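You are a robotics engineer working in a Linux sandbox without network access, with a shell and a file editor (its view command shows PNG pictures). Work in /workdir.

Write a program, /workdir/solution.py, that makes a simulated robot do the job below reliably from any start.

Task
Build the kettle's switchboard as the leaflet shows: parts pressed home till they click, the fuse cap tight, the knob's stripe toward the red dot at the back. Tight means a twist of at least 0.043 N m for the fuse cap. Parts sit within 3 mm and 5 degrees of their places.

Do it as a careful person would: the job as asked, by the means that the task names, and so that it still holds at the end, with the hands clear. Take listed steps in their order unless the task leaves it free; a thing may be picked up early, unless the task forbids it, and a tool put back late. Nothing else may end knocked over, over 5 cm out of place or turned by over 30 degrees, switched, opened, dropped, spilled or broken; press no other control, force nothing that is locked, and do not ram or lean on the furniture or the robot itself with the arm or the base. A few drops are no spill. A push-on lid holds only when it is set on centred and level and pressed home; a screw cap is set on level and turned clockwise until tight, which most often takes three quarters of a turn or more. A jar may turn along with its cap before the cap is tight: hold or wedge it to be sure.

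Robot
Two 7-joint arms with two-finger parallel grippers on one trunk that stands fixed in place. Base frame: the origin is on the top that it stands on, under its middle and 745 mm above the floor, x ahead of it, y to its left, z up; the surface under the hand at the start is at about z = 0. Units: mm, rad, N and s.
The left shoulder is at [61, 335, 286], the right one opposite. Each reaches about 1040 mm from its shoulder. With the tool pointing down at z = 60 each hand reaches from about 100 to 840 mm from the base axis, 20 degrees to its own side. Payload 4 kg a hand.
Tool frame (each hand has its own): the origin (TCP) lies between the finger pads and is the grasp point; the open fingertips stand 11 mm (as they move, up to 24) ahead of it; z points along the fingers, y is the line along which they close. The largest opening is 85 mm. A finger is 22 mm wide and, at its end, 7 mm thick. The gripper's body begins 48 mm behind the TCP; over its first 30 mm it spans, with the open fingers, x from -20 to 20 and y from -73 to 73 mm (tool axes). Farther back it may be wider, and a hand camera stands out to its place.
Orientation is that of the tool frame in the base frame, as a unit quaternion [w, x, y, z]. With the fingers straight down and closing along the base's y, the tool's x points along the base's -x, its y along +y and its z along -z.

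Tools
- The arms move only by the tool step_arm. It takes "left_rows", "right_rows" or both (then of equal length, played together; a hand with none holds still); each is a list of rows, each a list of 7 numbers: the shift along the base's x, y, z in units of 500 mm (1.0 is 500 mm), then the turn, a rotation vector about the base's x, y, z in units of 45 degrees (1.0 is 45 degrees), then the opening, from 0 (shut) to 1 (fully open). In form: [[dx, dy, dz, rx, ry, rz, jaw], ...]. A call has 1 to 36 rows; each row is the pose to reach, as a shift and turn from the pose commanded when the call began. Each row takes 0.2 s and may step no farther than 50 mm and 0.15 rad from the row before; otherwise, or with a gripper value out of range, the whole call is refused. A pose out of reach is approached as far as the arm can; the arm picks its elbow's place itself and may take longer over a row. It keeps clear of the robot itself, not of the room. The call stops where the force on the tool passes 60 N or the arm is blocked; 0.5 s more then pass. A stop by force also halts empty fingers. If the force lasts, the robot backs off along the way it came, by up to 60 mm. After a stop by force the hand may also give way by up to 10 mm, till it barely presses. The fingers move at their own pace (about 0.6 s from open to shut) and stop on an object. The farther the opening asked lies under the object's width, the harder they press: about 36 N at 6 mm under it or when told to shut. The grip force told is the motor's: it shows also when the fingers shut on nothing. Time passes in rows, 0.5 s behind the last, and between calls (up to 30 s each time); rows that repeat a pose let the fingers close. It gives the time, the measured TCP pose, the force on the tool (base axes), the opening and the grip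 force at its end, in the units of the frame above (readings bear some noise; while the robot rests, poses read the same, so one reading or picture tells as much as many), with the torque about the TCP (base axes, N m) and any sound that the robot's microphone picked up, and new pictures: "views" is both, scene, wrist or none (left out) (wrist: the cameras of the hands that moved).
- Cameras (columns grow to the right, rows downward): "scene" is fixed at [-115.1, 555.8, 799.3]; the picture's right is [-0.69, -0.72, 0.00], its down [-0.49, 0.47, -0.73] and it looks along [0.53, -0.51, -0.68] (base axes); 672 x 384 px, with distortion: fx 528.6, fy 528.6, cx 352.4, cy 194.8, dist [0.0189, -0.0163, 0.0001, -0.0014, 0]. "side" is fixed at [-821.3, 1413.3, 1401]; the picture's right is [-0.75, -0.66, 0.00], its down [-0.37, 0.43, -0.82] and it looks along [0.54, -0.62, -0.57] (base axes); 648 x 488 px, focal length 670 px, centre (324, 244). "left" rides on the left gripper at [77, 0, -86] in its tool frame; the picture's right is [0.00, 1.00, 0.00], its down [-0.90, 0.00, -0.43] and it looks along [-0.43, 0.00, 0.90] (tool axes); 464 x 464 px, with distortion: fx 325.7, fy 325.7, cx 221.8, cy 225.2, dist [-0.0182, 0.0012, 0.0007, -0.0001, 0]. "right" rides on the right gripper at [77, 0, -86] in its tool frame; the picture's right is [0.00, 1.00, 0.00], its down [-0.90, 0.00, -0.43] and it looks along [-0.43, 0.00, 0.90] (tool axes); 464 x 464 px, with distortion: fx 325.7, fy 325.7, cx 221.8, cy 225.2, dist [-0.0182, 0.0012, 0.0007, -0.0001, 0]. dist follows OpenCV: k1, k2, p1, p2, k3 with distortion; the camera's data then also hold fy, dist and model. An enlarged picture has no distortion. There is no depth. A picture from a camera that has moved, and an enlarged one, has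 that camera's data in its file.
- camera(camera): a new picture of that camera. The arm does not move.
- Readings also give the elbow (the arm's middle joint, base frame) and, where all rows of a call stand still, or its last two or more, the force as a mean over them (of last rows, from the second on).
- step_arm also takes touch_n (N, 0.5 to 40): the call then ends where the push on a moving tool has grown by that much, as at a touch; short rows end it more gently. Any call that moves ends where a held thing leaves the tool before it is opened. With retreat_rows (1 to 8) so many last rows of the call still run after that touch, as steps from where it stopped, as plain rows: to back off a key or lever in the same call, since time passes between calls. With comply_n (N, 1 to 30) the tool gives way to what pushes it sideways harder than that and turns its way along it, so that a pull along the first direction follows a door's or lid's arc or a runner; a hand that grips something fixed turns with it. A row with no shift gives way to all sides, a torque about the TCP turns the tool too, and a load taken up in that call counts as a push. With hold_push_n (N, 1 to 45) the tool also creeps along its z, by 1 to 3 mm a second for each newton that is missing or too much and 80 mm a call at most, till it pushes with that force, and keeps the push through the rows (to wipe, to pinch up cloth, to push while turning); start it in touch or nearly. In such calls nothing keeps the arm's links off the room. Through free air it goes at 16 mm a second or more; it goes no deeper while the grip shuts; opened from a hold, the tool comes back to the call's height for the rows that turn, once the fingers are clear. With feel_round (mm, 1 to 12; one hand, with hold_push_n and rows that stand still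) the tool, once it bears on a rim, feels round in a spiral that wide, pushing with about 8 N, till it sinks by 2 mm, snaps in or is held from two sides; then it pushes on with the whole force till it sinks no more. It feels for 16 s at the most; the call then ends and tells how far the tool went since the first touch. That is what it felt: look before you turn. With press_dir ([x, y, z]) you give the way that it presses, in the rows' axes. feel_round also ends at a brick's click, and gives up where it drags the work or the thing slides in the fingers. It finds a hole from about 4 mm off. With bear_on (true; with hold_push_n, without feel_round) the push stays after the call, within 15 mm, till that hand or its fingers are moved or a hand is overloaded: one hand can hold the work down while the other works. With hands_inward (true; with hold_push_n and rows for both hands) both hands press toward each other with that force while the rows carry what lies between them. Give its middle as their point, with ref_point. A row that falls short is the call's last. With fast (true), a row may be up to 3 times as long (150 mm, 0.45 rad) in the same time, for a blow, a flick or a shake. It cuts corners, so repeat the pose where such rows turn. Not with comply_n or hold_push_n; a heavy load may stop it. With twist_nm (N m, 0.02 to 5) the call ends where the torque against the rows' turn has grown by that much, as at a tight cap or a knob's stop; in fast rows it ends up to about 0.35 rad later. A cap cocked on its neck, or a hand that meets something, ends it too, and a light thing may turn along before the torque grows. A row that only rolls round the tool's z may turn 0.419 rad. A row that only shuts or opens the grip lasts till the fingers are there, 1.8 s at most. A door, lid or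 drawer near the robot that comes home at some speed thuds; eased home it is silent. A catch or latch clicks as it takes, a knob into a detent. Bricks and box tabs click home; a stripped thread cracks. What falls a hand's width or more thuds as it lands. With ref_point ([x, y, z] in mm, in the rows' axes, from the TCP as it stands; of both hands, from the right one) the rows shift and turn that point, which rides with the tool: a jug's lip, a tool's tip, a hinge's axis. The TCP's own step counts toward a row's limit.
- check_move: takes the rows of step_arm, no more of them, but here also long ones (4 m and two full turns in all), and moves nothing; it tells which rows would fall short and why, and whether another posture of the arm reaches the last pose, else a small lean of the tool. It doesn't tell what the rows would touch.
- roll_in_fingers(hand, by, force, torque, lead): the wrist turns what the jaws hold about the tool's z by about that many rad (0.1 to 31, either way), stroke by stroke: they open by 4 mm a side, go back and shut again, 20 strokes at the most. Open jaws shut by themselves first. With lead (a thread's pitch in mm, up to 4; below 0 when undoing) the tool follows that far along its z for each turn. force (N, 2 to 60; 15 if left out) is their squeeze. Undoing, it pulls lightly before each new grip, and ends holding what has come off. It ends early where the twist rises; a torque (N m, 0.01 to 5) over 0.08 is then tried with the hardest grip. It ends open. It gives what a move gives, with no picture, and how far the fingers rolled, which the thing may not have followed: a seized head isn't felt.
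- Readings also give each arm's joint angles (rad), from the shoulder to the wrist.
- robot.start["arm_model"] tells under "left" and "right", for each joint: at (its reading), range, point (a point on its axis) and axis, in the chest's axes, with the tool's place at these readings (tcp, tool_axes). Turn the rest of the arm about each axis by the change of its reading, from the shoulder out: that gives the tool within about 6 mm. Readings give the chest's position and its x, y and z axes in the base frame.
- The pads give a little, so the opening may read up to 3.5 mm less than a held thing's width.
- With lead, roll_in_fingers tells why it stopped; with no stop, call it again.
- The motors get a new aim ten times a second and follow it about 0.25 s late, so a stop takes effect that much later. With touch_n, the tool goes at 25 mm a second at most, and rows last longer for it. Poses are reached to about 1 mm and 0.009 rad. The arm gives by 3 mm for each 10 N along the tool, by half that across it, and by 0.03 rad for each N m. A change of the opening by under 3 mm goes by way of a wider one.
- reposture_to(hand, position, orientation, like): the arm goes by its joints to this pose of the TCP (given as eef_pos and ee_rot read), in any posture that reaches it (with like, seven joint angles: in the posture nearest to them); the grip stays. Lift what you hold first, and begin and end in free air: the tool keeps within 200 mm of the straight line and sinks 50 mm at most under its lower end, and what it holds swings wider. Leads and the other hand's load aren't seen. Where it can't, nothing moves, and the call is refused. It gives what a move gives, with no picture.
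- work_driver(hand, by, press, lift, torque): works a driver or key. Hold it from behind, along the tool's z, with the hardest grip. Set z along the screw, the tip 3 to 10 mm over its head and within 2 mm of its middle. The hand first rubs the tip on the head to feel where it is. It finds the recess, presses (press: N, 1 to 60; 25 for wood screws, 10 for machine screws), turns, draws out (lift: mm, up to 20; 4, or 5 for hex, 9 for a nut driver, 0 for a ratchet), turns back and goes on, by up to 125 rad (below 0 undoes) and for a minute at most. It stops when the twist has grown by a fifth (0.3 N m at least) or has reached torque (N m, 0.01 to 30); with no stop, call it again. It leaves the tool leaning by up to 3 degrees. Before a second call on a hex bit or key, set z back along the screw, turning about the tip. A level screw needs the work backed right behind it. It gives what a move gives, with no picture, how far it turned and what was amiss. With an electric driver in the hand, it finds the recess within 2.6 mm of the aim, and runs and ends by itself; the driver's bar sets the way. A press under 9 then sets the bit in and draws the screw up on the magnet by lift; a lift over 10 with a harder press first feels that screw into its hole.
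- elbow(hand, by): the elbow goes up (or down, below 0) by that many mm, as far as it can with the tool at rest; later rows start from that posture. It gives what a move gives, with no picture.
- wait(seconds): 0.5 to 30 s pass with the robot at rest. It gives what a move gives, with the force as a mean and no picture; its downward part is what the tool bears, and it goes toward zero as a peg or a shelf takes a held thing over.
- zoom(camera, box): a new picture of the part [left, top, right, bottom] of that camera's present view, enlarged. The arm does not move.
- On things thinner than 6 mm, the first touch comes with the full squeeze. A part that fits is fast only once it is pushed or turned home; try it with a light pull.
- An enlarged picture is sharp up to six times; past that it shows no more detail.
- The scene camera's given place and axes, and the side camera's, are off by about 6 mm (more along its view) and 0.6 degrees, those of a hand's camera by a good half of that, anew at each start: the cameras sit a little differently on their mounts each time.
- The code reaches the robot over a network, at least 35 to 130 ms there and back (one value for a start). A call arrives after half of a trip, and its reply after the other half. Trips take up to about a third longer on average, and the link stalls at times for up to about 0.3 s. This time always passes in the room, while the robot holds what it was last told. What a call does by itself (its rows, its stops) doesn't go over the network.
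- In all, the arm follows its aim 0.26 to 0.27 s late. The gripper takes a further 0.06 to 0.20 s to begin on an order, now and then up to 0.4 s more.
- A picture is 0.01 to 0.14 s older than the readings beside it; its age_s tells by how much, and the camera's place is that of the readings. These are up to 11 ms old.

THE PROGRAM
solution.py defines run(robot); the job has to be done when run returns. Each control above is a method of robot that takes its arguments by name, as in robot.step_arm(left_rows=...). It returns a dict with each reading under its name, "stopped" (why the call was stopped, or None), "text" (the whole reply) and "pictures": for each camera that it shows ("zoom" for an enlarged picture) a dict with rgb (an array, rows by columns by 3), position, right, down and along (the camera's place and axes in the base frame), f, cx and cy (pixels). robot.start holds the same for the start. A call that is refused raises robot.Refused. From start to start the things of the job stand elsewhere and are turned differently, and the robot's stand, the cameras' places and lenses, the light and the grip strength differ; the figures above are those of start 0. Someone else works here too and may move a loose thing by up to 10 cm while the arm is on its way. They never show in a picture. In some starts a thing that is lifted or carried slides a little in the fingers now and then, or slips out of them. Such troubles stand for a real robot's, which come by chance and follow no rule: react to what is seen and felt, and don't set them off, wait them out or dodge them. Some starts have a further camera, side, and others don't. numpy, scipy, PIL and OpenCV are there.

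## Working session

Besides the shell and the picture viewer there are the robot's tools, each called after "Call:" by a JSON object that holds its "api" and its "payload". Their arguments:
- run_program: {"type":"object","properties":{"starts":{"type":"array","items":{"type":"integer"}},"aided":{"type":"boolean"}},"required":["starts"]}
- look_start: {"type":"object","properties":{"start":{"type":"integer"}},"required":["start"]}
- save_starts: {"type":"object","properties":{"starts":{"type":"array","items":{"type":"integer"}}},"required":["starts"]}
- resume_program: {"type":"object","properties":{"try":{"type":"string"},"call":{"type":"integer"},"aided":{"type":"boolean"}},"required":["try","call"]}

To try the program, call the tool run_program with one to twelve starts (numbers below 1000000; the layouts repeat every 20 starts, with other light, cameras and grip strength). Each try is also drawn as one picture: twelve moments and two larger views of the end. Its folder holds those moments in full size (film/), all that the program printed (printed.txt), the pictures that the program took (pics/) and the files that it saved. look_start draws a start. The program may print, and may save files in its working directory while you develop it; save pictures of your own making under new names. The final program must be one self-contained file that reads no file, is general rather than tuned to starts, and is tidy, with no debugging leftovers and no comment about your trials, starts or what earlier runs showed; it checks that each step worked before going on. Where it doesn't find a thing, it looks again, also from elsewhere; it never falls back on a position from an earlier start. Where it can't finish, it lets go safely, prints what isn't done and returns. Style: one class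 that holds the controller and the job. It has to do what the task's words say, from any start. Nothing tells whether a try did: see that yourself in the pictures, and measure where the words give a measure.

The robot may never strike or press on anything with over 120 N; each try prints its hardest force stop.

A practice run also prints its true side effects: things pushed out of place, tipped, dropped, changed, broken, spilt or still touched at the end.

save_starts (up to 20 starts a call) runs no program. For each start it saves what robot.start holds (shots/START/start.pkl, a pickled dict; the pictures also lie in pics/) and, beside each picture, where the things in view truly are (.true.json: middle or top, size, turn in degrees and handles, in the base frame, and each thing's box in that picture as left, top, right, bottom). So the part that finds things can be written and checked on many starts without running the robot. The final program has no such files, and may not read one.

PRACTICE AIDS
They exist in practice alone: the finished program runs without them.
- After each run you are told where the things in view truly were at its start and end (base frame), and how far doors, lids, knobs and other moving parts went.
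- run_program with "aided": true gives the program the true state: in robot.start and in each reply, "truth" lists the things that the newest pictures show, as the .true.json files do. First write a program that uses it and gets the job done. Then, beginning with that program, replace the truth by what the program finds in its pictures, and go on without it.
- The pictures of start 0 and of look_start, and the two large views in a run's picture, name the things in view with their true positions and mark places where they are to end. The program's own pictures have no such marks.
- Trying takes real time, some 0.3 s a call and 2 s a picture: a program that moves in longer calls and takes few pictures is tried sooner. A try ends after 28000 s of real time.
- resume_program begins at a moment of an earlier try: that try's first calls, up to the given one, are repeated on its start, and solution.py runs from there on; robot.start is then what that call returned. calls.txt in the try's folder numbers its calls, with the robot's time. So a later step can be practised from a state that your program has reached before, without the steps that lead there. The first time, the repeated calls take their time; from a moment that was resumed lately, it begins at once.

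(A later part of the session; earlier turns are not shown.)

```bash
cd /workdir && cat src/y4_job.py
```

```text
    # ------------------------------------------------------------ picking and placing

    def feel_way(self, hand, goal, force=6, slow=12.0):
        """Move straight to a goal, slowly over the last stretch; False where something is touched before."""
        path = glide(self.aim[hand], goal, stride=1.5)
        fast = max(0, len(path) - int(slow / 1.5))
        return self.follow(hand, path[:fast][::-3][::-1] + path[fast:], touch_n=force)

    def check_hold(self):
        held, width = self.held, self.width(self.held.hand)
        if width < 1.5:
            self.last_seen[held.part.name], self.held = self.measured(held.hand) @ held.T, None
            raise RuntimeError("it has left the fingers")
        if abs(width - held.width) > 4.5:
            held.width = width
            raise RuntimeError("it has turned in the fingers")

    def pick(self, plan):
        """Take a part up as planned; False if it turns out to lie differently."""
        part, hand = plan.part, plan.hand
        self.failures.append((hand, self.loose[part.name] @ plan.grasp))
        self.opening[hand] = min(85.0, plan.width + plan.spare)
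        if not self.go(hand, self.loose[part.name] @ plan.grasp @ shift(z=-BACK_OFF), plan.first_posture):
            raise RuntimeError("the way to it is barred")
        found = self.look_at_part(hand, part, self.loose[part.name])
        if not found.plausible or found.part is not part:
            self.failures.pop()
            self.refuted[part.name].append(self.loose[part.name])
            self.forget(part.name)
            if found.plausible:
                self.loose[found.part.name] = found.T
            raise RuntimeError("it is not where it was seen")
        if part.is_round and (plan.goal.seat is None or not part.folds):
            found.T = spun_like(found.T, self.loose[part.name])
        away, turned = gap(found.T @ plan.grasp, self.loose[part.name] @ plan.grasp)
        self.loose[part.name], tool = found.T, found.T @ plan.grasp
        room = clearance(carried(tool, working_spheres(plan.width)), self.obstacles(but=[part.name]))
        if away > 8 or turned > 12 or room < 0.5:
            self.failures.pop()
            return False
        self.move(hand, tool @ shift(z=-0.6 * BACK_OFF), stride=12)
        if not self.feel_way(hand, tool):
            self.forget(part.name)
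            raise RuntimeError("the fingers met something")
        self.grip(hand, 0)
        self.forget(part.name)
        if abs(self.width(hand) - plan.width) > min(4.5, 0.75 * plan.width):
            self.grip(hand, plan.width + plan.spare)
            raise RuntimeError("the fingers did not close on it as they should")
        miss = inverse(self.measured(hand)) @ tool
        in_hand = twist([0, rotvec(miss)[1], 0, miss[0, 3], 0, miss[2, 3]]) @ inverse(plan.grasp)
        self.held = SimpleNamespace(hand=hand, part=part, T=in_hand, width=plan.width, sure=tilt(found.T) < 0.5)
        self.move(hand, shift(z=30) @ self.aim[hand], stride=8)
        self.check_hold()
        return True

    def carry(self, goal, posture=None):
        """Bring the held part to a pose."""
        held = self.held
        for _ in range(2):
            arrived = self.travel(held.hand, goal @ inverse(held.T), posture)
            self.check_hold()
            if arrived:
                return
        raise RuntimeError("the way with it is barred")

    def sight_held(self, views):
        """Measure how the part lies in the fingers."""
        held, screens = self.held, surroundings(self.things()).screens
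        tool = self.measured(held.hand)
        T, has_slipped = fit_in_hand(held, tool, views, screens)
        if edge_support(held.part.shape, T, views, 0.4, screens)[0] < 0.25:
            raise RuntimeError("it cannot be made out in the fingers")
        held.T, held.sure = inverse(tool) @ T, held.sure and not has_slipped

    def sight_case(self, views):
        """Measure where the case is, past whatever the hand holds."""
        shape, held = assembly(*self.built), self.held
        screens = moved_planes(self.measured(held.hand) @ held.T, held.part.shape.planes) if held else ()
        case, support = best_fit(shape, [self.case], views, (2.5, 1.5, 1, 0.7, 0.5), LEVEL, screens)
        if support < 0.4:
            case, support = best_fit(shape, [case, *around(self.case, 4)], views, (6, 4, 2.5, 1.5, 1, 0.5), LEVEL, screens)
        if support > 0.25:
            self.case = case
        return support > 0.25

    def let_go(self):
        """Open the fingers a little and note where the part was left."""
        held, self.held = self.held, None
        self.loose[held.part.name] = self.measured(held.hand) @ held.T
        self.grip(held.hand, held.width + SPARE)

    def back_off(self, hand):
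        self.move(hand, self.aim[hand] @ shift(z=-BACK_OFF), stride=12)

    def put_down(self, place, posture=None):
        """Set the held part down in a pose."""
        held = self.held
        self.carry(shift(z=35) @ place, posture)
        self.sight_held([self.look(held.hand, apply(shift(z=35) @ place, held.part.shape.middle), 1.6 * held.part.shape.size.max())])
        self.move(held.hand, shift(z=20) @ place @ inverse(held.T), stride=10)
        self.feel_way(held.hand, shift(z=-1.5) @ place @ inverse(held.T), force=4)
        self.check_hold()
        self.let_go()
        self.back_off(held.hand)

    def lay_aside(self):
        """Set the held part down on a free spot, turned as it is; failing that, lower it as far as there is room."""
        held, hand, part = self.held, self.held.hand, self.held.part
        T = self.measured(hand) @ held.T
        self.move(hand, shift(z=float(np.clip(CASE_TOP + 45 - T[2, 3], 0, 60))) @ self.aim[hand], stride=8)
        turned = T if tilt(T) > 25 else leaning(T[:3, 2], EZ) @ T
        if part is FRAME:
            places = sorted((self.board @ FRAME_REST @ seat for seat in seats(FRAME)), key=lambda place: gap(place, T)[1])
        else:
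            spots, solids = self.free_spots(part, T[:3, 3]), self.obstacles()
            places = [set_on(part, spot, turn(EZ, yaw) @ turned) for yaw in (0, 45, -45, 90, -90) for spot in spots]
            places.sort(key=lambda place: clearance(carried(place @ inverse(held.T), PALM), solids, self.trunk_spheres()) < 15)
        for place in places[:8]:
            if self.travel(hand, shift(z=30) @ place @ inverse(held.T)):
                self.feel_way(hand, shift(z=-6) @ place @ inverse(held.T), force=4, slow=24)
                break
        else:
            path = glide(self.aim[hand], shift(z=-self.aim[hand][2, 3]) @ self.aim[hand], stride=4)
            room = clearance(carried(path, PALM), self.obstacles(), self.trunk_spheres())
            self.follow(hand, path[:np.argmax(np.r_[room, 0] < 10)], touch_n=4)
        self.let_go()
        self.forget(part.name)

    def recover(self):
        """After a mishap: set down what is held and lift the hands clear."""
        if self.held:
            self.lay_aside()
        for hand in HANDS:
            if self.aim[hand][2, 3] < 125:
                self.back_off(hand)

    # ------------------------------------------------------------ fitting

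    def insert(self, plan):
        """Bring the held part into its guide and leave it there."""
        held, part, hand = self.held, plan.part, plan.hand

        def over(height):
            return shift(z=height) @ self.case @ plan.goal.seat @ inverse(held.T)

        def height():
            return (self.measured(hand) @ held.T - self.case @ part.seat)[2, 3]

        def sight(close):
            self.check_hold()
            views = [self.look(hand)]
            if close:
                for end in (-95, 0, 95) if part is FRAME else (0,):
                    point = apply(self.measured(hand) @ held.T, part.shape.middle + end * EX)
                    if in_picture(views[0], project(views[0], point)[0], -40):
                        views.append(self.look(hand, point, 80))
            self.sight_held(views[-1:] if part is not FRAME else views)
            if not self.sight_case(views):
                self.recover()
                self.find_case()
                raise RuntimeError("the case was not where it had been")

        hover = 42 - part.seat[2, 3]
        self.carry(shift(z=hover) @ self.case @ plan.goal.seat, plan.second_posture)
        sight(False)
        self.move(hand, over(hover - 3), stride=10)
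        self.feel_way(hand, over(part.entry + 4), slow=0)
        nudges = [(0, 0), (0, 0), (1, 0), (-1, 0), (0, 1), (0, -1), *((step, 0) for step in (2, -2, 3, -3) if part is FUSE)]
        for along, across in np.array(nudges) * (0.6 if part is FRAME else 1.2):
            sight(True)
            closing = self.aim[hand][:3, 1]
            aside = shift(*along * np.cross(closing, EZ) + across * closing)
            self.move(hand, aside @ over(part.entry + 2.5), stride=3)
            self.feel_way(hand, aside @ over(part.release), force=5, slow=30)
            self.check_hold()
            if height() < part.entry - 2.5:
                if height() > part.release + 1.5:
                    self.move(hand, shift(z=part.release - height()) @ self.aim[hand], stride=1.5)
                self.let_go()
                return
            if abs(height() - part.entry) < 2.5:
                held.T = inverse(self.measured(hand)) @ shift(z=part.entry - height()) @ self.measured(hand) @ held.T
                held.sure = True
            self.move(hand, shift(z=part.entry + 4 - height()) @ self.aim[hand], stride=3)
        raise RuntimeError("it does not enter its place")

    def stand_over(self, part, height, opening):
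        """Bring a hand upright over a part's seat, its fingertips at this height of the part; gives the hand and its pose."""
        tools = [self.case @ part.seat @ turn(EZ, angle) @ shift(z=height + tip_depth(opening)) @ DOWN
                 for angle in range(0, 360, 30 if part.is_round else 180)]
        hand, tool = min(itertools.product(HANDS, tools), key=lambda way: sum(gap(self.aim[way[0]], way[1])))
        away, turned = gap(self.aim[hand], tool)
        if away < 60 and turned < 30:
            self.move(hand, raised(self.aim[hand], tool[2, 3]), stride=8)
            self.opening[hand] = opening
            self.move(hand, tool, stride=15, rest=1)
            return hand, tool
        for hand in HANDS:
            if self.aim[hand][2, 3] < 160:
                self.back_off(hand)
        solids = self.obstacles()
        ways = [(cost + 0.3 * self.is_parked(hand), hand, tool, posture) for hand in HANDS for tool in tools[::1 + 2 * part.is_round]
                for posture, cost in self.reach(hand, shift(z=10) @ tool, solids).values()]
        for _, hand, tool, posture in sorted(ways, key=lambda way: way[0]):
            self.opening[hand] = opening
            if self.go(hand, shift(z=25) @ tool, posture) and self.move(hand, tool, stride=12):
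                return hand, tool
        raise RuntimeError("no hand gets over its place")

    def press(self, part, heard):
        """Press a part that sits in its guide home with the fingertips, which also feel its height; gives the hand."""
        opening, top, force = part.press
        lead, is_down = min(part.entry, part.release + 6) + 3, False
        for push in np.minimum(force * np.array([1, 1.25, 1.5]), 40).tolist():
            if is_down:
                self.reseat(part, self.case @ part.seat)
            hand, tool = self.stand_over(part, top + lead, opening)
            overrun = max(4, push / 3.3)
            self.feel_way(hand, shift(z=-lead - overrun) @ tool, force=push, slow=lead / 2 + overrun)
            is_down = abs(self.measured(hand)[2, 3] - tool[2, 3] + lead) < 1.6
            self.move(hand, tool, stride=8)
            if is_down and (not part.clicks or self.sounds[heard:] and self.sounds[-1] != "pop"):
                return hand
        if is_down:
            print(f"The {part.name} sits at its depth, but its catch was not heard to take.")
            return hand
        self.forget(part.name)
        raise RuntimeError("it does not go home")

    def roll(self, hand, by):
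        """Turn the cap in the fingers along its thread: by how much they rolled, and whether its twist stopped them."""
        self.order("roll_in_fingers", hand=hand, by=by, force=15, torque=CAP_TORQUE, lead=float(np.copysign(CAP_PITCH, by)))
        self.aim[hand], self.opening[hand] = self.measured(hand), self.width(hand)
        rolled = re.search(r"fingers rolled: -?([\d.]+)", self.reply["text"])
        return float(rolled[1]) if rolled else 0.0, "twist" in (self.reply["stopped"] or "")

    def screw(self, part):
        """Turn the cap that sits on its neck till it is tight; one that jams early is undone and started again."""
        thread = (self.loose[part.name] - self.case @ part.seat)[2, 3] / CAP_PITCH * 2 * np.pi
        lead, opening, turned = part.band[1] + part.entry - 8, part.shape.size[0] + 12, 0.0
        hand, tool = self.stand_over(part, 11 + lead, opening)
        if not self.feel_way(hand, shift(z=-lead) @ tool):
            self.forget(part.name)
            raise RuntimeError("the fingers met something")
        for _ in range(4):
            rolled, stiff = self.roll(hand, 16)
            turned += rolled
            if stiff and (turned > 5 or thread < 7):
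                return
            if stiff:
                self.roll(hand, -turned - 3)
                self.grip(hand, opening)
                turned = 0.0
        self.forget(part.name)
        raise RuntimeError("it does not get tight")

    def reseat(self, part, T):
        """Turn a part that sits at T straight, and lift it a little so that its catch can take anew."""
        (low, high), width, in_case = part.band, part.shape.size[1], inverse(self.case) @ T
        lead = part.shape.size[2] - 0.55 * low - 0.45 * high + 4
        hand, tool = self.stand_over(part, (in_case - part.seat)[2, 3] + part.shape.size[2] + 4, width + 10)
        tool = shift(z=-lead) @ tool
        if self.feel_way(hand, tool):
            self.grip(hand, width - 4)
            self.move(hand, tool @ turn(EZ, misturn(part, in_case)), twist_nm=0.15)
            self.move(hand, shift(z=4) @ self.aim[hand], stride=2)
            self.grip(hand, width + 10)

    def in_guide(self, part):
        T = inverse(self.case) @ self.loose[part.name]
        offset = (T - part.seat)[:3, 3]
        return (np.linalg.norm(offset[:2]) < 3.5 and offset[2] < part.entry - 1 and tilt(T) < 10
                and (part.is_round or abs(misturn(part, T)) < 30))

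    def advance(self, part, heard):
        """Take the next step with a part; True once it is in its place."""
        if part.name not in self.loose:
            self.search(part)
        if not self.in_guide(part):
            plan = self.plan(part) or self.plan_room(part)
            if not self.pick(plan):
                return False
            if plan.goal.seat is None:
                self.put_down(plan.goal.T, plan.second_posture)
                return False
            self.insert(plan)
        if part is CAP:
            self.screw(part)
        elif part is KNOB and abs(misturn(part, inverse(self.case) @ self.loose[part.name])) > 3:
            self.reseat(part, self.loose[part.name])
        return self.confirm(self.press(part, heard), part)

    def confirm(self, hand, part):
        """See whether a part sits in its place, the right way round."""
        self.forget(part.name)
        self.move(hand, shift(z=15) @ self.aim[hand], stride=15)
        self.sight_case([self.look(hand)])
        seat = self.case @ part.seat
        views = [self.look(hand, apply(seat, part.shape.middle), 1.3 * part.shape.size.max() + 30)]
        guesses = [T for T in lookalikes(part, seat) if tilt(T) < 1][:None if part.folds == 1 else 1]
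        found = self.fit_in_place(part, guesses, views)
        if not found.plausible or gap(found.T, seat)[0] > 2.5:
            raise RuntimeError("it is not seen in its place")
        if abs(misturn(part, inverse(self.case) @ found.T)) > 3.5:
            self.loose[part.name] = found.T
            return False
        self.built.append(part.name)
        return True

    def fit(self, part):
        heard, self.failures = len(self.sounds), []
        for _ in range(20):
            try:
                if self.advance(part, heard):
                    return
            except self.troubles as trouble:
                print(f"Trouble with the {part.name}: {trouble}.")
                self.recover()
        raise RuntimeError(f"the {part.name} could not be fitted")

    def build(self):
        try:
            self.survey()
            for part in PARTS.values():
                self.fit(part)
            print("The switchboard is built.")
        except self.troubles as trouble:
            print(f"Stopped: {trouble}. Not done: {', '.join(name for name in PARTS if name not in self.built)}.")
        with contextlib.suppress(*self.troubles):
            self.recover()
        for hand in HANDS * 2:
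            self.park(hand)


def run(robot):
    Builder(robot).build()
```

```bash
cd /workdir && cat src/b_things.py
```

```text
# ---------------------------------------------------------------- the things of the job
# Each thing's own axes: x along the switchboard, y toward its back, z up.

BOARD_TOP, CASE_TOP = 9.0, 59.0
SLOTS = ((-100.8, 22), (-78.2, 22), (-55.6, 22), (-22.0, 44), (11.6, 22), (45.2, 44), (89.8, 44))
CASE = make_shape([(block(280, 104, -50, -40), "brown"), (block(248, 66, -40, 0), "white")],
                  [(outline(width - 3.4, 34.6, 0, x), EZ, "any") for x, width in SLOTS], spacing=3)
FUSE_STAND, LIGHT_STAND, FRAME_REST = shift(-310, 95), shift(320, 92), shift(0, -85, 10)
BOARD = make_shape([(block(735.6, 295.6, -1, 0), "mat"), (block(28, 28, 0, 12, *FUSE_STAND[:2, 3]), "wood"),
                    (block(48, 40, 0, 18, *LIGHT_STAND[:2, 3]), "any"),
                    *[(block(12, 70, 0, 10, x, FRAME_REST[1, 3]), "wood") for x in (-80, 80)]], spacing=6)
LEAFLET = make_shape([(np.array([(x, y, z) for x in (-210, 210) for y, z in ((0, 0), (124, 265), (128, 263), (6, 0))]),
                       "print"), (block(420, 189, 0, 1, y=100.5), "print")], spacing=8)
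LEAFLET_ROOM = np.array([(x, y, z) for x in (-210, 210) for y, z in ((0, 0), (124, 265), (130, 265), (195, 0))])

ROOM = [block(4000, 4000, -200, -BOARD_TOP), block(740, 300, -BOARD_TOP, 0), block(4000, 200, -BOARD_TOP, 2000, y=545),
        block(200, 4000, -BOARD_TOP, 2000, x=795)]
TABLE_TOP = np.array([(-615, -380), (615, 355)])
UNSEEN_ROOM = [block(4000, 4000, -200, 110), block(600, 4000, 0, 275, x=750), block(200, 4000, 0, 2000, x=835),
               block(4000, 200, 0, 2000, y=-775)]


def module(width, colour, solids=(), marks=()):
    """A flange on a black body with a brass clip at either end."""
    body = np.vstack([block(width - 6.4, 31.6, 0, 0), block(width - 4, 34, 1.2, 20.15)])
    clips = [(np.array([(x, side * 17.0, z) for x, z in ((-3.1, 3), (3.1, 3), (3.1, 12), (-3.1, 12))]), side * EY, "any")
             for side in (-1, 1)]
    return make_shape([(body, "black"), (block(width - 0.3, 39.7, 20.15, 30.85), colour), *solids], [*clips, *marks])


def rocker(colour):
    return [(np.vstack([block(17, 0, 31, 32.4), block(17, 0, 31, 34, y=y)]), colour) for y in (-16, 16)]


def holes(*places):
    return [(ring(diameter, 31, x, y, 16), EZ, "any") for diameter, x, y in places]


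def dial():
    ticks = [(apply(turn(EZ, angle), outline(0.6, 3.1, 31, 0, 16)), EZ, None) for angle in range(30, 360, 30)]
    return [(ring(5, 31, 0, 16.6, 12), EZ, "red"), *ticks]


def rounded_box(width, depth, low, high, radius):
    inset = [(0, 1, 1), (1, 0, 1), (1, 1, 0), (0.3, 0.3, 1), (0.3, 1, 0.3), (1, 0.3, 0.3)]
    return np.vstack([block(width - 2 * radius * i, depth - 2 * radius * k, low + radius * n, high - radius * n)
                      for i, k, n in inset])


def make_part(name, shape, seat, band, entry, release, press, folds=2, is_round=False, stand=None):
    """
    seat: its place in the case's axes; band: the heights between which it is gripped;
    entry, release: how far over its seat it meets its guide, and where it is let go;
    press: the opening and height of the fingertips that press it home, and their force;
    folds: how many turns of it fit (0: any); stand: its holder in the board's axes, if it cannot stand alone.
    """
    return SimpleNamespace(name=name, shape=shape, seat=seat, band=band, entry=entry, release=release, press=press,
                           folds=folds, is_round=is_round, stand=stand, clicks=press[2] > 10)


def slot_part(name, slot, shape, top=31.0, folds=2):
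    return make_part(name, shape, shift(SLOTS[slot][0], 0, -20), (20, 31), 20, 10, (22, top, 25), folds)


PARTS = {part.name: part for part in (
    slot_part("fuse holder", 0, module(22, "black", [(lathe((11.4, 31), (11.4, 37), (10.6, 38)), "black")],
                                       [(ring(8, 38, sides=16), EZ, None)])),
    slot_part("pilot lamp", 1, module(22, "orange", [(block(16, 30, 31, 33), "orange")]), 33),
    slot_part("red switch", 2, module(22, "red", rocker("red")), 33.7),
    slot_part("three-pin socket", 3, module(44, "white", marks=holes((7.4, 0, 11), (5.5, -9.5, -8), (5.5, 9.5, -8))), folds=1),
    slot_part("white switch", 4, module(22, "white", rocker("white")), 33.7),
    slot_part("two-pin socket", 5, module(44, "grey", marks=holes((5.9, -9.5, 0), (5.9, 9.5, 0)))),
    slot_part("timer unit", 6, module(44, "white", [(lathe((6, 31), (6, 40.5), (4, 42), sides=12), "steel")], dial()), folds=1),
    make_part("cover frame", make_shape([*[(block(246, 9.4, 0, 9, y=y), "gold") for y in (-25.3, 25.3)],
                                         *[(block(10.4, 41.2, 0, 9, x=x), "gold") for x in (-117.8, 117.8)]], spacing=3),
              shift(), (0, 9), 11, 3, (45, 9, 30)),
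    make_part("fuse", make_shape([(lathe((6, low), (6, high), sides=16), colour)
                                  for low, high, colour in ((6, 29, "any"), (0, 6, "steel"), (29, 35, "steel"))], spacing=1),
              shift(SLOTS[0][0], 0, -6.7), (0, 35), 24.7, 6, (0, 35, 4), 0, True, FUSE_STAND),
    make_part("fuse cap", make_shape([(lathe((19.6, 0), (19.3, 21)), "black")], [(ring(12.6, 0), -EZ, None)]),
              shift(SLOTS[0][0], 0, 11), (0, 21), 7.5, 2.5, (0, 21, 4), 0, True),
    make_part("timer knob", make_shape([(lathe((25.3, 0), (23.5, 17)), "black")],
                                       [(outline(2.6, 11, 17.8, 0, 5.6), EZ, "white"), (ring(6.4, 0, sides=12), -EZ, None)]),
              shift(SLOTS[6][0], 0, 11.3), (0, 17), 10.7, 3, (0, 17, 13), 1, True),
    make_part("night light", make_shape([(rounded_box(38, 34, 16, 38, 3), "green"),
                                         (lathe((27, 38), (26, 42), (21.5, 46), (12, 49), (3, 50)), "white"),
                                         *[(lathe((2.4, 0), (4.2, 2), (4.2, 16), x=x, sides=8), "any") for x in (-9.5, 9.5)]]),
              shift(SLOTS[5][0], 0, -5), (18, 36), 16, 7, (0, 50, 40), stand=LIGHT_STAND @ shift(z=1)))}
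FRAME, FUSE, CAP, KNOB = map(PARTS.get, ("cover frame", "fuse", "fuse cap", "timer knob"))
CAP_PITCH, CAP_TORQUE = 1.5, 0.12
STRIPE = make_shape([(block(2.6, 11, 17.7, 17.8, y=5.6), "white")], spacing=0.7)


def seats(part):
    """All the turns of a part's seat that are as good as one another."""
    return [part.seat @ turn(EZ, angle) for angle in range(0, 360, 360 // (part.folds or 12))]


def misturn(part, T):
    """By how many degrees a part at T, in the case's axes, is turned from the nearest way that it should sit."""
    return part.folds and (heading(T) + 180 / part.folds) % (360 / part.folds) - 180 / part.folds


@functools.cache
def assembly(*names):
    """The case with these parts in their places, as one shape."""
    solids, marks = list(CASE.solids), list(CASE.marks)
    for part in map(PARTS.get, names):
        solids += [(apply(part.seat, points), colour) for points, colour in part.shape.solids
                   if apply(part.seat, points)[:, 2].max() > 0.5]
        marks += [(apply(part.seat, points), normal, colour) for points, normal, colour in part.shape.marks
                  if normal[2] > 0.5]
    return make_shape(solids, marks, spacing=3)
```

```bash
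cd /workdir && cat src/y1_control.py src/y2_search.py
```

```text
# ---------------------------------------------------------------- the controller and the job

class Builder:
    """Drives the two arms and builds the switchboard."""

    def __init__(self, robot):
        self.robot, self.reply = robot, robot.start
        chest = pose(np.array(robot.start["chest axes"]).T, robot.start["chest position"])
        self.arms = {hand: make_arm(robot.start["arm_model"][hand], chest) for hand in HANDS}
        self.lenses = {hand: robot.start["pictures"][hand] for hand in HANDS}
        self.aim = {hand: self.measured(hand) for hand in HANDS}
        self.opening = dict.fromkeys(HANDS, 85.0)
        self.mount = dict.fromkeys(HANDS, CAMERA_IN_TOOL)
        self.troubles = (RuntimeError, ValueError, cv2.error, robot.Refused)
        self.random = np.random.default_rng(0)
        self.held = None
        self.board = self.case = self.leaflet = None
        self.mat, self.loose, self.last_seen = {}, {}, {}
        self.refuted = {name: [] for name in PARTS}
        self.built, self.sounds, self.failures = [], [], []
        self.parked_spheres = {hand: arm_spheres(arm, best_postures(arm, PARKED[hand])[0][0], PARKED[hand])
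                               for hand, arm in self.arms.items()}

    # ------------------------------------------------------------ readings and plain moves

    def order(self, control, **arguments):
        """Call one of the robot's controls; True when it ran to its end."""
        self.reply = self.listen(getattr(self.robot, control)(**arguments))
        return not self.reply["stopped"] and "out of reach" not in self.reply["text"]

    def listen(self, reply):
        """Note the sounds of catches that take or let go."""
        for line in re.findall(r"heard: (.*)", reply["text"]):
            self.sounds += re.findall(r"snap|click|pop", line)
        return reply

    def measured(self, hand):
        w, x, y, z = self.reply[hand + "_ee_rot"]
        return pose(Rotation.from_quat([x, y, z, w]).as_matrix(), self.reply[hand + "_eef_pos"])

    def joints(self, hand):
        return np.array(self.reply[hand + "_joint angles"], float)

    def width(self, hand):
        return float(self.reply[hand + "_width"])

    def follow(self, hand, path, **options):
        """Play the tool poses as rows; True when they ran to their end."""
        for first in range(0, len(path), 20):
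            start, leg = self.aim[hand], path[first:first + 20]
            rows = [[*(T[:3, 3] - start[:3, 3]) / 500, *rotvec(T @ inverse(start)) / (np.pi / 4), self.opening[hand] / 85]
                    for T in leg]
            arrived = self.order("step_arm", **{hand + "_rows": np.array(rows).tolist()}, **options)
            self.aim[hand] = self.reckon(hand, [start, *leg], arrived)
            if not arrived:
                return False
        return True

    def reckon(self, hand, path, arrived):
        """The pose that the arm now tends to: the rows' end, mended a little by the reading, which scatters around it."""
        now = self.measured(hand)
        if not arrived:
            on_line = "row's line" in self.reply["text"]
            return min(through(path, stride=0.25), key=lambda T: sum(gap(T, now))) if on_line else now
        if np.linalg.norm(self.reply[hand + "_force"]) > 2.5:
            return path[-1]
        trust = 0.25 if 0.1 < gap(path[-2], path[-1])[0] < 16 else 0.0
        return pose(now[:3, :3], path[-1][:3, 3] + trust * (now - path[-1])[:3, 3])

    def move(self, hand, goal, stride=45.0, rest=0, **options):
        return self.follow(hand, glide(self.aim[hand], goal, stride=stride) + [goal] * rest, **options)

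    def grip(self, hand, opening):
        self.opening[hand] = float(np.clip(opening, 0, 85))
        return self.follow(hand, [self.aim[hand]])

    def swing(self, hand, goal, posture):
        x, y, z, w = Rotation.from_matrix(goal[:3, :3]).as_quat().tolist()
        arrived = self.order("reposture_to", hand=hand, position=goal[:3, 3].tolist(), orientation=[w, x, y, z],
                             like=posture.tolist())
        self.aim[hand] = goal if arrived else self.measured(hand)
        return arrived

    # ------------------------------------------------------------ getting about

    def things(self, but=()):
        """Everything that stands on the table, by name: its shape and pose."""
        things = {name: (PARTS[name].shape, T) for name, T in self.loose.items() if name not in but}
        things.update({name: (PARTS[name].shape, self.case @ PARTS[name].seat) for name in self.built})
        return {**things, "board": (BOARD, self.board), "case": (CASE, self.case), "leaflet": (LEAFLET, self.leaflet)}

    def obstacles(self, but=()):
        if self.board is None:
            return [solid(points) for points in UNSEEN_ROOM]
        return [solid(LEAFLET_ROOM, self.leaflet), *[solid(points, self.board) for points in ROOM],
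                *[solid(points, T) for shape, T in self.things(but).values() for points, _ in shape.solids]]

    def bystander(self, hand):
        """The other arm, as it stands."""
        other = other_hand(hand)
        return arm_spheres(self.arms[other], self.joints(other), self.measured(other))

    def trunk_spheres(self):
        return np.vstack([MAST, *map(column_spheres, self.arms.values())])

    def tool_spheres(self, hand):
        """The hand with what it holds, in the tool's axes."""
        spheres = hand_spheres(max(self.opening[hand], min(self.width(hand), 85)))
        if self.held and self.held.hand == hand:
            points = apply(self.held.T, self.held.part.shape.points[::5])
            spheres = np.vstack([spheres, np.c_[points, np.zeros(len(points))]])
        return spheres

    def room_for_links(self, hand, Q, solids, bystander):
        links = link_spheres(self.arms[hand], Q)
        others = np.vstack([MAST, column_spheres(self.arms[other_hand(hand)]), bystander])
        return np.minimum(clearance(links[:, 2:], solids, others),
                          clearance(links[:, -3:], (), column_spheres(self.arms[hand])))

    def find_way(self, hand, goal, posture, roundabout=False):
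        """A clear way to a pose: rows, then swings of the joints where rows would strain the arm, then rows again."""
        start, now, arm = self.aim[hand], self.joints(hand), self.arms[hand]
        solids, bystander = self.obstacles(), self.bystander(hand)
        spheres, others = self.tool_spheres(hand), np.vstack([self.trunk_spheres(), bystander])
        strain, laden = discomfort(arm, np.array([now, posture]))[0].max(), self.held and self.held.hand == hand

        def room(tools, Q):
            if Q is None:
                return clearance(carried(tools, spheres), solids, others)
            return self.room_for_links(hand, Q, solids, bystander)

        def is_clear(tools, margin, Q=None):
            ends = room([start, goal], None if Q is None else np.array([now, posture]))
            away = np.linalg.norm(np.array(tools)[:, None, :3, 3] - [start[:3, 3], goal[:3, 3]], axis=2)
            return (room(tools, Q) > np.minimum(margin, (ends + 0.15 * np.maximum(0, away - 30)).min(1)) - 1).all()

        def by_rows(A, B, margin):
            routes = [([start, A, B, goal], turns) for turns in ((0, -1, 1) if gap(start, goal)[1] > 70 else (0,))]
            for corners, turns in [*routes, ([start, A, detour(A, B), B, goal], 0)]:
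                path = through(corners, turns)
                Q = track(arm, path, now) if is_clear(through(corners, turns, 15), margin) else None
                if (Q is not None and alike(arm, Q[-1], posture) and is_clear(path, margin, Q)
                        and discomfort(arm, Q)[0].max() < strain + 0.4):
                    return path, [], []

        def by_swings(A, B, margin, detours):
            up, down = through([start, A]), through([B, goal])
            if min(A[2, 3], B[2, 3]) < 125 or not is_clear(up + down, margin):
                return None
            rising, sinking = track(arm, up, now), track(arm, through([goal, B]), posture)
            if rising is None or sinking is None or not is_clear([A, B], margin + 6, np.array([rising[-1], sinking[-1]])):
                return None
            first, last = rising[-1], sinking[-1]
            aside = self.random.normal(size=(detours, 7)) * np.linspace(0.2, 0.9, detours)[:, None]
            middles = np.clip((first + last) / 2 + aside, arm.limits[0] + 0.15, arm.limits[1] - 0.15)
            for corners in [(first, middle, last) for middle in middles] or [(first, last)]:
                legs = list(zip(corners, corners[1:]))
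                Q = np.vstack([np.linspace(*leg, 30) for leg in legs])
                if laden and (bend(Q) != bend(first)).any():
                    continue
                tools = forward(arm, Q)[2]
                if is_clear(tools, margin + 11) and is_clear(tools, margin + 6, Q):
                    stops = np.array([stop for leg in legs for stop in short_swings(arm, *leg)])
                    swings = list(zip([*forward(arm, stops)[2][:-1], B], stops))
                    return up if A[2, 3] > start[2, 3] else [], swings, down if B[2, 3] > goal[2, 3] else []

        def ways(margin):
            levels = [0, *(z for z in (130, 170, 230, 300, 380, 440) if z > min(start[2, 3], goal[2, 3]))]
            starts, goals = (start, drawn_off(arm, start, now)), (goal, drawn_off(arm, goal, posture))
            ends = [(raised(starts[i], level), raised(goals[k], level)) for i, k in ((0, 0), (1, 1), (1, 0)) for level in levels]
            for A, B in ends:
                yield by_rows(A, B, margin)
                if not roundabout:
                    yield by_swings(A, B, margin, 0)
            for A, B in ends:
                yield by_swings(A, B, margin, 20)

        if room([goal], posture[None])[0] < 6:
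            return None
        return next(filter(None, itertools.chain(ways(14), ways(6))), None)

    def steer(self, hand, path):
        """Play rows in legs, the shorter the nearer the elbow is to anything, and stop short where it strays toward that."""
        arm, solids = self.arms[hand], self.obstacles()
        while path:
            ahead = track(arm, path, self.joints(hand))
            if ahead is None:
                return False
            Q = np.vstack([self.joints(hand), ahead])
            links = link_spheres(arm, Q)[:, 2:]
            room = clearance(links, solids)
            links[1:, 5, 3] += ELBOW_DOUBT * np.abs(np.diff(Q, axis=0)).max(1).cumsum()
            count = max(1, np.argmax(np.r_[clearance(links[1:, 5:6], solids), -1] < 0))
            if room.min() < min(room[0] - 1, 0) or not self.follow(hand, path[:count]):
                return False
            path = path[count:]
        return True

    def come_forward(self, hand):
        """Lift the hand and draw it toward the open space before the trunk, as far as its way is clear."""
        start = self.aim[hand]
        ready = pose(start[:3, :3], (340, 170 if hand == "left" else -170, 260))
        path = [start, *through([start, raised(start, 200), ready], stride=25)]
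        room = clearance(carried(path, self.tool_spheres(hand)), self.obstacles(),
                         np.vstack([self.trunk_spheres(), self.bystander(hand)]))
        for T in path[1:np.argmax(np.r_[room, -np.inf] < min(room[0], 10) - 1)]:
            if not self.steer(hand, [T]):
                break

    def travel(self, hand, goal, posture=None):
        """Bring the hand to a pose, in the given posture or else in another; True when it got there."""
        postures = [q for q, _ in best_postures(self.arms[hand], goal)]
        if self.held and self.held.hand == hand:
            postures.sort(key=lambda q: bend(q) != bend(self.joints(hand)))
        postures = ([] if posture is None else [posture]) + postures[:3]
        for attempt, posture in enumerate(postures[:2] + postures):
            if attempt == len(postures[:2]):
                self.come_forward(hand)
            for roundabout in (False, True):
                way = self.find_way(hand, goal, posture, roundabout)
                if way is None:
                    break
                before, swings, after = way
                reply = self.reply
                with contextlib.suppress(self.robot.Refused):
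                    if self.steer(hand, before) and all(self.swing(hand, *to) for to in swings) and self.steer(hand, after):
                        return True
                if self.reply is not reply and self.reply["stopped"]:
                    return False
        return False

    def is_parked(self, hand):
        return gap(self.aim[hand], PARKED[hand])[0] < 10

    def park(self, hand):
        return self.is_parked(hand) or self.travel(hand, PARKED[hand])

    def go(self, hand, goal, posture=None):
        """Travel once the other arm is out of the way."""
        self.park(other_hand(hand))
        return self.travel(hand, goal, posture)

    # ------------------------------------------------------------ looking

    def look(self, hand, point=None, size=None, pixels=None):
        """A picture by the hand's camera: all that it sees, or so many mm around a point."""
        lens = self.lenses[hand]
        full = np.array(lens["rgb"].shape[1::-1])
        box = [0, 0, *full]
        if point is not None:
            local = apply(inverse(self.measured(hand) @ self.mount[hand]), point)
            depth = max(local[2], 30)
            half = np.clip(size / 2 * lens["f"] / depth, full.min() / 12 + 1, full.min() / 2)
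            middle = np.clip((lens["cx"], lens["cy"]) + lens["f"] * local[:2] / depth, half, full - half)
            box = [*np.round(middle - half), *np.minimum(np.round(middle - half) + round(2 * half), full)]
        picture = self.listen(self.robot.zoom(camera=hand, box=[int(side) for side in box]))["pictures"]["zoom"]
        view = make_view(picture, hand, self.measured(hand)[:3, 3], self.mount[hand], pixels)
        fingers = hand_spheres(min(self.width(hand), 85))
        mask_robot(view, np.vstack([carried(view.tool, fingers[fingers[:, 2] > -95]), self.trunk_spheres(),
                                    self.bystander(hand)]), -0.6 if self.held else 2.5)
        if self.mat.get(hand) is not None:
            read_shades(view, self.mat[hand])
        return view


    # ------------------------------------------------------------ finding the workplace and the parts

    def survey(self):
        for hand in HANDS:
            self.move(hand, raised(self.aim[hand], 330))
        for hand in HANDS * 2:
            self.park(hand)
        views = self.find_workplace()
        self.calibrate_cameras()
        for view in views:
            view.T = view.tool @ self.mount[view.hand]
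        self.board = best_fit(BOARD, around(self.board, 4), views, (8, 5, 3, 2, 1.5), LEVEL)[0]
        self.leaflet = best_fit(LEAFLET, around(self.leaflet, 4), views, (8, 5, 3, 2, 1.5), LEVEL)[0]
        self.last_seen[FRAME.name] = self.board @ FRAME_REST
        self.locate_frame(views)

    def find_workplace(self):
        """Find the board, the case and the leaflet; gives the views that show them."""
        views = []
        for pair in ((1, 5), (2, 6), (0, 4), (3, 7)):
            views += [self.look(hand) for hand, station in (STATIONS[i] for i in pair) if self.go(hand, station)]
            for view in views:
                if self.mat.get(view.hand) is None:
                    self.mat[view.hand] = mat_colour(view)
            if any(self.mat.get(hand) is None for hand in HANDS):
                continue
            for view in views:
                read_shades(view, self.mat[view.hand])
            mat = np.vstack([on_level(view, np.argwhere(FITS[COLOURS.index("mat")][view.shade] > 0.7)[::20, ::-1], BOARD_TOP)
                             for view in views])
            x, y, _ = np.percentile(mat, (2, 98), 0).mean(0)
            board, board_support = find_level(BOARD, shift(x, y, BOARD_TOP) @ turn(EZ, -90), (50, 90, 15), views)
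            case, case_support = find_level(CASE, board @ shift(0, 40, CASE_TOP - BOARD_TOP), (110, 110, 20), views)
            if min(board_support, case_support) > 0.25:
                self.leaflet = find_level(LEAFLET, board @ shift(90, 175, -BOARD_TOP), (70, 200, 10), views)[0]
                self.board, self.case = board, case
                return views
        raise RuntimeError("the case on its board is not to be seen")

    def look_at_case(self, hand):
        """Two pictures of the case from near by."""
        (x, y, _), side = self.case[:3, 3], 1 if hand == "left" else -1
        return [self.look(hand) for station in (camera_over(x + 60, y, 290), camera_over(x, y - side * 80, 270, 90 * side))
                if any(self.go(hand, shift(-back) @ station) for back in (0, 40, 80))]

    def calibrate_cameras(self):
        """Learn how the cameras sit on the hands by looking at the case from far and near."""
        for _ in range(3):
            views = []
            for hand, station in (STATIONS[5], STATIONS[1]):
                if self.go(hand, station):
                    views.append(self.look(hand, self.case[:3, 3], 340))
                views += self.look_at_case(hand)
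            mounts, case, hands = calibrate(views, self.mount, self.case)
            for view in views:
                view.T = view.tool @ mounts[view.hand]
            agreeing = [view.hand for view in views if edge_support(CASE, case, [view], 1.0)[0] > 0.4]
            if all(min(hands.count(hand), agreeing.count(hand)) >= 2 for hand in HANDS) and len(agreeing) >= len(hands):
                self.mount, self.case = mounts, case
                return
            self.find_case()
        raise RuntimeError("the cameras do not agree on where the case is")

    def find_case(self):
        """Look for the case afresh, from high up."""
        shape, views = assembly(*self.built), []
        for hand, station in (STATIONS[i] for i in (1, 5, 6, 2)):
            if self.go(hand, station):
                views.append(self.look(hand))
                case, support = find_level(shape, self.case, (110, 110, 30), views)
                if support > 0.45:
                    self.case = case
                    return
        raise RuntimeError("the case is not to be seen")

    def missing(self):
        return [name for name in PARTS if name not in self.loose and name not in self.built]

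    def forget(self, name):
        if name in self.loose:
            self.last_seen[name] = self.loose.pop(name)

    def search(self, part):
        """Look for a part, first where it last was and then all over the table; other parts are noted on the way."""
        rounds = [STATIONS, FURTHER_STATIONS]
        if part.name in self.last_seen:
            place = self.last_seen[part.name][:2, 3]
            rounds.insert(0, sorted(STATIONS, key=lambda station: np.linalg.norm(station[1][:2, 3] - (40, 0) - place))[:2])
        close_views = []
        for stations in rounds:
            wide_views = [self.scan(hand, part, close_views) for hand, station in stations if self.go(hand, station)]
            if FRAME.name in self.missing():
                self.locate_frame(wide_views)
            self.name_spots(close_views)
            if stations is rounds[0] and part.name in self.last_seen.keys() - self.loose:
                self.search_case(part)
            if part.name in self.loose:
                return
        self.refuted[part.name].clear()
        raise RuntimeError("it is not to be seen")

    def search_case(self, part):
        """Look whether a part that was last near the case has come to lie on it, where its colours do not give it away."""
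        if part is not FRAME and beside(self.last_seen[part.name], self.case) < 200:
            views = self.look_at_case(min(HANDS, key=self.is_parked))
            self.sight_case(views)
            found = find_on_case(part, self.case, views, surroundings(self.things()))
            if found.support > 0.5 and self.is_credible(found):
                self.loose[part.name] = found.T

    def scan(self, hand, wanted, close_views):
        """Look around from here, and closely at whatever is not accounted for; gives the wide view."""
        if self.opening[hand] < 85:
            self.grip(hand, 85)
        wide = self.look(hand)
        explain(wide, self.things(but=self.loose), 4)
        for name, T in list(self.loose.items()):
            colour, area = colour_scores(PARTS[name].shape, T[None], [wide], 300)
            if area[0] > 250 and colour[0] < -0.3 * area[0]:
                self.forget(name)
        for part in map(PARTS.get, self.missing()):
            if part.stand is not None:
                self.check_places(hand, wide, part, [self.board @ part.stand])
        seat = self.case @ wanted.seat
        if wanted.name in self.last_seen.keys() - self.loose and beside(self.last_seen[wanted.name], seat) < 40:
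            self.check_places(hand, wide, wanted, [shift(z=height) @ seat for height in np.arange(0, wanted.entry - 2, 4)])
        explain(wide, self.things(), 4)
        for spot in find_spots(wide, self.board):
            earlier = [view for view in close_views if view.clear and np.linalg.norm(view.aim - spot.point) < 20]
            if len(earlier) < (3 if spot.whole else 1):
                size = max(90, spot.size + 30)
                view = self.look(hand, spot.point, size, round(3.3 * size))
                view.aim, view.clear = spot.point, spot.whole
                close_views.append(view)
        return wide

    def check_places(self, hand, wide, part, places):
        """Note a part if it stands in one of these poses, which lie close together."""
        corners = apply(places[0], part.shape.corners)
        if in_sight(wide, corners[corners[:, 2] > corners[:, 2].max() - 12], surroundings(self.things()).screens).all():
            views = [self.look(hand, apply(places[0], part.shape.middle), max(90, 1.3 * part.shape.size.max()))]
            found = self.fit_in_place(part, places, views)
            if found.plausible and beside(found.T, places[0]) < 5:
                self.loose[part.name] = found.T

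    def fit_in_place(self, part, places, views):
        """The best fit of a part that stands upright in one of these poses, measured from its stand or from the case."""
        on_case = beside(places[0], self.case @ part.seat) < 10
        shape, base = (assembly(*self.built), self.case) if on_case else (BOARD, self.board)
        error = fit_pose(shape, base, views, (4, 2.5, 1.5, 1), SLIDING) @ inverse(base)
        scene = surroundings(self.things(but=[part.name]))
        scene.screens = moved_planes(error, scene.screens)
        reaches = (0.7, 0.6) if part is FUSE else (2, 1.5, 1, 0.7)
        fits = [fit_pose(part.shape, error @ T, views, reaches, LEVEL, scene.screens) for T in places]
        return best_of(judge(part, follow_stripe(part, T, views, scene.screens), views, scene) for T in fits)

    def locate_frame(self, views):
        things = self.things()
        for view in views:
            explain(view, things, 0)
        place = self.last_seen[FRAME.name]
        found = find_frame(shift(*place[:3, 3]) @ turn(EZ, heading(place)), views, surroundings(things))
        if found.support > 0.4:
            self.loose[FRAME.name] = found.T

    def is_credible(self, fit):
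        """Whether a fit is plausible, clear of the robot's trunk, and not where that part has twice been sought in vain."""
        corners = apply(fit.T, fit.part.shape.corners)
        return (fit.plausible and clearance(np.c_[corners, np.zeros(len(corners))], (), self.trunk_spheres()) > -8
                and sum(beside(fit.T, T) < 25 for T in self.refuted[fit.part.name]) < 2)

    def name_spots(self, views):
        """Recognise missing parts in close views; each one found makes its neighbours easier to make out."""
        found = True
        while found and set(self.missing()) - {FRAME.name}:
            things = self.things()
            spots = []
            for view in views:
                explain(view, things)
                spots += [spot for spot in find_spots(view, self.board) if spot.whole or np.linalg.norm(spot.point - view.aim) < 35]
            names = [name for name in self.missing() if name != FRAME.name]
            found = identify(names, spots, surroundings(things), self.is_credible)
            self.loose.update({name: fit.T for name, fit in found.items()})

    def look_at_part(self, hand, part, T):
        """Fit a part close up near the pose where it should be; or another part, if that fits clearly better."""
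        scene = surroundings(self.things(but=[part.name]))
        views = [self.look(hand, apply(T, part.shape.middle), 1.3 * part.shape.size.max() + 40)]
        if part.stand is not None and gap(T, self.board @ part.stand)[0] < 6 and tilt(T) < 5:
            found = self.fit_in_place(part, [self.board @ part.stand], views)
            if found.plausible and found.support > 0.55:
                return found
        found = refine(part, T, views, scene)
        if found.support < 0.55:
            steps = [(keep, 30, (size, size, size), (size, size, size / 3)) for keep, size in ((1, 5), (8, 4), (6, 2), (3, 1))]
            guesses = climb(part.shape, T[None], views, steps, lambda poses: poses, 200)
            found = best_of([found, *(refine(part, guess, views, scene) for guess in guesses)])
        other = found if part is FRAME else best_lookalike(found, views, scene)
        found = other if other.score > 1.03 * found.score else found
        found.T = follow_stripe(part, found.T, views, scene.screens)
        rivals = [best_lookalike(refine(other, found.T, views, scene), views, scene)
                  for other in PARTS.values() if other.name not in self.built and same_footprint(other, part)]
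        return best_of([found, *(rival for rival in rivals if rival.plausible and rival.score > 1.15 * found.score)])
```

```bash
cd /workdir && cat dev2/log.py; ls dev2; cat dev2/relatch.py; cat dev2/knob.py | head -80; cat lg.sh sm.sh
```

```text
import time as _time, pickle as _pickle, sys as _sys
_f=open('log.txt','w'); _t0=_time.time(); _nv=[0]; _vfs=[open('views00.pkl','wb')]
def note(*a):
    _f.write(' '.join(map(str,a))+'\n'); _f.flush()
np.set_printoptions(precision=2,suppress=True,linewidth=200)
_order=Builder.order
def _logged(self,control,**a):
    c0=_time.process_time(); cpu=c0-getattr(self,'_cpu',c0)
    f=_sys._getframe(1); names=[]
    while f and len(names)<6: names.append(f.f_code.co_name); f=f.f_back
    who='<'.join([n for n in names if n not in('follow','move','<genexpr>','<module>','run')][:2])
    try: ok=_order(self,control,**a)
    except Exception as e:
        note('REFUSED',control,who,str(e)[:300]); raise
    r=self.reply; self._n=getattr(self,'_n',0)+1
    h=a.get('hand') or a.get('camera') or ('left' if 'left_rows' in a else 'right')
    extra={k:v for k,v in a.items() if k not in('left_rows','right_rows','hand','camera','position','orientation','like')}
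    rows=len(a.get(h+'_rows',[]))
    txt=' | '.join(l for l in r['text'].split('\n') if l and not l.startswith(('left_','right_','chest','time_s','head pan')) and 'joints allow' not in l) if control!='zoom' else ''
    if control=='zoom': note(f"#{self._n} t={r['time_s']} cpu={cpu:.1f} zoom {h} v{_nv[0]} {who}")
    else: note(f"#{self._n} t={r['time_s']} cpu={cpu:.1f} {control[:4]} {h} {rows} {who} {extra or ''} p={r[h+'_eef_pos']} F={r[h+'_force']} M={r[h+'_torque']} w={r[h+'_width']} q={np.round(r[h+'_joint angles'],1).tolist()} {txt[:260]}")
    self._cpu=_time.process_time()
    return ok
def _depth():
    n=0; f=_sys._getframe()
    while f: n+=1; f=f.f_back
    return n-1
Builder.order=_logged
_look=Builder.look
class _Tap:
    def __init__(self,robot): self._r=robot; self.last=None
    def __getattr__(self,n): return getattr(self._r,n)
    def zoom(self,**a):
        self.last=self._r.zoom(**a); return self.last
_init=Builder.__init__
def _init2(self,robot): _init(self,_Tap(robot))
Builder.__init__=_init2
def _looked(self,hand,point=None,size=None,pixels=None):
    c0=_time.process_time(); cpu=c0-getattr(self,'_cpu',c0)
    v=_look(self,hand,point,size,pixels); self._n=getattr(self,'_n',0)+1
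    p=dict(self.robot.last['pictures']['zoom']); self.truth=self.robot.last.get('truth')
    note(f"#{self._n} cpu={cpu:.1f} zoom {hand} v{_nv[0]} {_sys._getframe(1).f_code.co_name} {point if point is None else np.round(point)} {size}"); self._cpu=_time.process_time()
    if _vfs[-1].tell()>30e6: _vfs[-1].close(); _vfs.append(open(f'views{len(_vfs):02d}.pkl','wb'))
    _vf=_vfs[-1]
    _nv[0]+=1; _pickle.dump(dict(pic=p,pixels=pixels,board=self.board,leaflet=self.leaflet,joints=self.joints(hand),sure=self.held and self.held.sure,hand=hand,tcp=self.measured(hand)[:3,3],mount=self.mount[hand],truth=self.truth,point=point,size=size,who=_sys._getframe(1).f_code.co_name,
        depth=np.minimum(v.robot_depth,6e4).astype(np.uint16)[::2,::2].copy(),width=self.width(hand),time=self.reply['time_s'],n=self._n,case=self.case,loose=dict(self.loose),built=list(self.built),held=self.held and (self.held.part.name,self.held.T)),_vf); _vf.flush()
    return v
Builder.look=_looked
def dump():
    import resource
    note('real',round(_time.time()-_t0),'rss',resource.getrusage(0).ru_maxrss//1024)
big.py
cal.py
d1.py
d2.py
d3.py
drop.py
ik.py
knob.py
log.py
relatch.py
wall.py
x1.py

LIMIT=5000
def _build(self):
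    self.survey(); T_=PARTS['timer unit']; self.fit(T_); self.fit(KNOB); note('@@',self.sounds)
    def press(f,part,top,o):
        n=len(self.sounds); hand,tool=self.stand_over(part,top+22,o); self.feel_way(hand,shift(z=-22-f/3.3-2)@tool,force=f,slow=14)
        F=self.reply[hand+'_force']; z=self.measured(hand)[2,3]-tool[2,3]+22; self.move(hand,tool,stride=8); return part.name[6],f,self.sounds[n:],round(F[2]),round(z,1)
    def pull(h):
        n=len(self.sounds); hand,tool=self.stand_over(KNOB,21,37); self.feel_way(hand,shift(z=-13)@tool); self.grip(hand,21); a=self.sounds[n:]
        self.move(hand,shift(z=h)@self.aim[hand],stride=1); self.grip(hand,37); return a,self.sounds[n+len(a):]
    for h in (4,4,6,8,4):
        note('@@ pull',h,pull(h),'press',[press(13,KNOB,17,0),press(25,KNOB,17,0),press(25,T_,31,31)])
Builder.build=_build

LIMIT=5000
def _see(self,hand,tag):
    self.move(hand,raised(self.aim[hand],138),stride=15); seat=self.case@KNOB.seat
    views=[self.look(hand,apply(seat,KNOB.shape.middle),63)]
    f=self.fit_in_place(KNOB,[shift(z=h)@seat@turn(EZ,a) for h in (0,1.5,3) for a in (0,)],views); t=[t for t in self.truth if t['name']=='timer knob'][0]
    note('@@',tag,f"est {misturn(KNOB,inverse(self.case)@f.T):.1f} h {(f.T-seat)[2,3]:.1f} true {t['yaw']+90} z {t['foot_top_z'][0]} tilt {t['tilt']}",self.sounds[1:]); return f.T
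def _push(self,kind,force):
    o={'flat':0,'open':10,'corner':0}[kind]
    hand,tool=self.stand_over(KNOB,17+12,o)
    if kind=='corner':
        corner=np.array([10.5,6.5,tip_depth(0)]); c=apply(tool,corner); top=apply(tool,(0,0,tip_depth(0)))
        tool=shift(*(top-c))@tool@about(corner,turn(EY,-5)@turn(EX,5)); self.move(hand,tool,stride=8,rest=1)
    self.feel_way(hand,shift(z=-12-4)@tool,force=force,slow=12); self.move(hand,tool,stride=8); return hand
def _build(self):
    self.survey(); self.fit(PARTS['timer unit']); rng=np.random.default_rng()
    for _ in range(5):
        if KNOB.name not in self.loose: self.search(KNOB)
        plan=self.plan(KNOB)
        if self.pick(plan):
            if plan.goal.seat is not None: break
            self.put_down(plan.goal.T,plan.second_posture)
    for i in range(6):
        self.insert(plan); hand=plan.hand; note('@@ released-thought',round(misturn(KNOB,inverse(self.case)@self.loose[KNOB.name]),1)); T=_see(self,hand,'released')
        if len(self.sounds)>1: return
        if i==5:
            for f in (2,13,13,13) if self.case[0,3]>360 else (13,13,13): _see(self,_push(self,'flat',f),f'flat{f}')
            return
        self.loose[KNOB.name]=T; hand,tool=self.stand_over(KNOB,25,37); self.feel_way(hand,shift(z=-15)@tool); self.grip(hand,0)
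        self.held=SimpleNamespace(hand=hand,part=KNOB,T=inverse(self.measured(hand))@T,width=25.3,sure=True); self.forget(KNOB.name)
        self.move(hand,shift(z=30)@self.aim[hand],stride=5); plan.hand=hand; plan.second_posture=self.joints(hand)
Builder.build=_build
# usage: lg.sh run from to
sed -e 's/ q=\[[^]]*\]//' -e 's/ M=\[[^]]*\]//' -e 's/cpu=0\.[0-9] //' -e "s/{'touch_n': \([0-9.]*\)}/T\1/" -e 's/move_exactly/mx/' -e 's/step //' -e 's/, /,/g' runs/$1/log.txt | grep -v 'zoom' | awk -v a=$2 -v b=$3 '/^#/{n=substr($1,2)+0} n>=a&&n<=b' | cut -c1-${4:-220}
# usage: sm.sh run part-regex : summary lines while fitting matching parts
awk -v pat="$2" 'BEGIN{n=split("fuse holder,pilot lamp,red switch,three-pin socket,white switch,two-pin socket,timer unit,cover frame,fuse,fuse cap,timer knob,night light,end",P,",");k=1} /^#/{c=$1} {if (P[k] ~ pat && /^>>|PRINT|REFUSED|Error|File/) print c,$0} /fit ====/{k++}' runs/$1/log.txt | grep -v "sight_case True" | uniq | sed -e 's/, /,/g' -e 's/>> //' | cut -c1-${3:-170}
```

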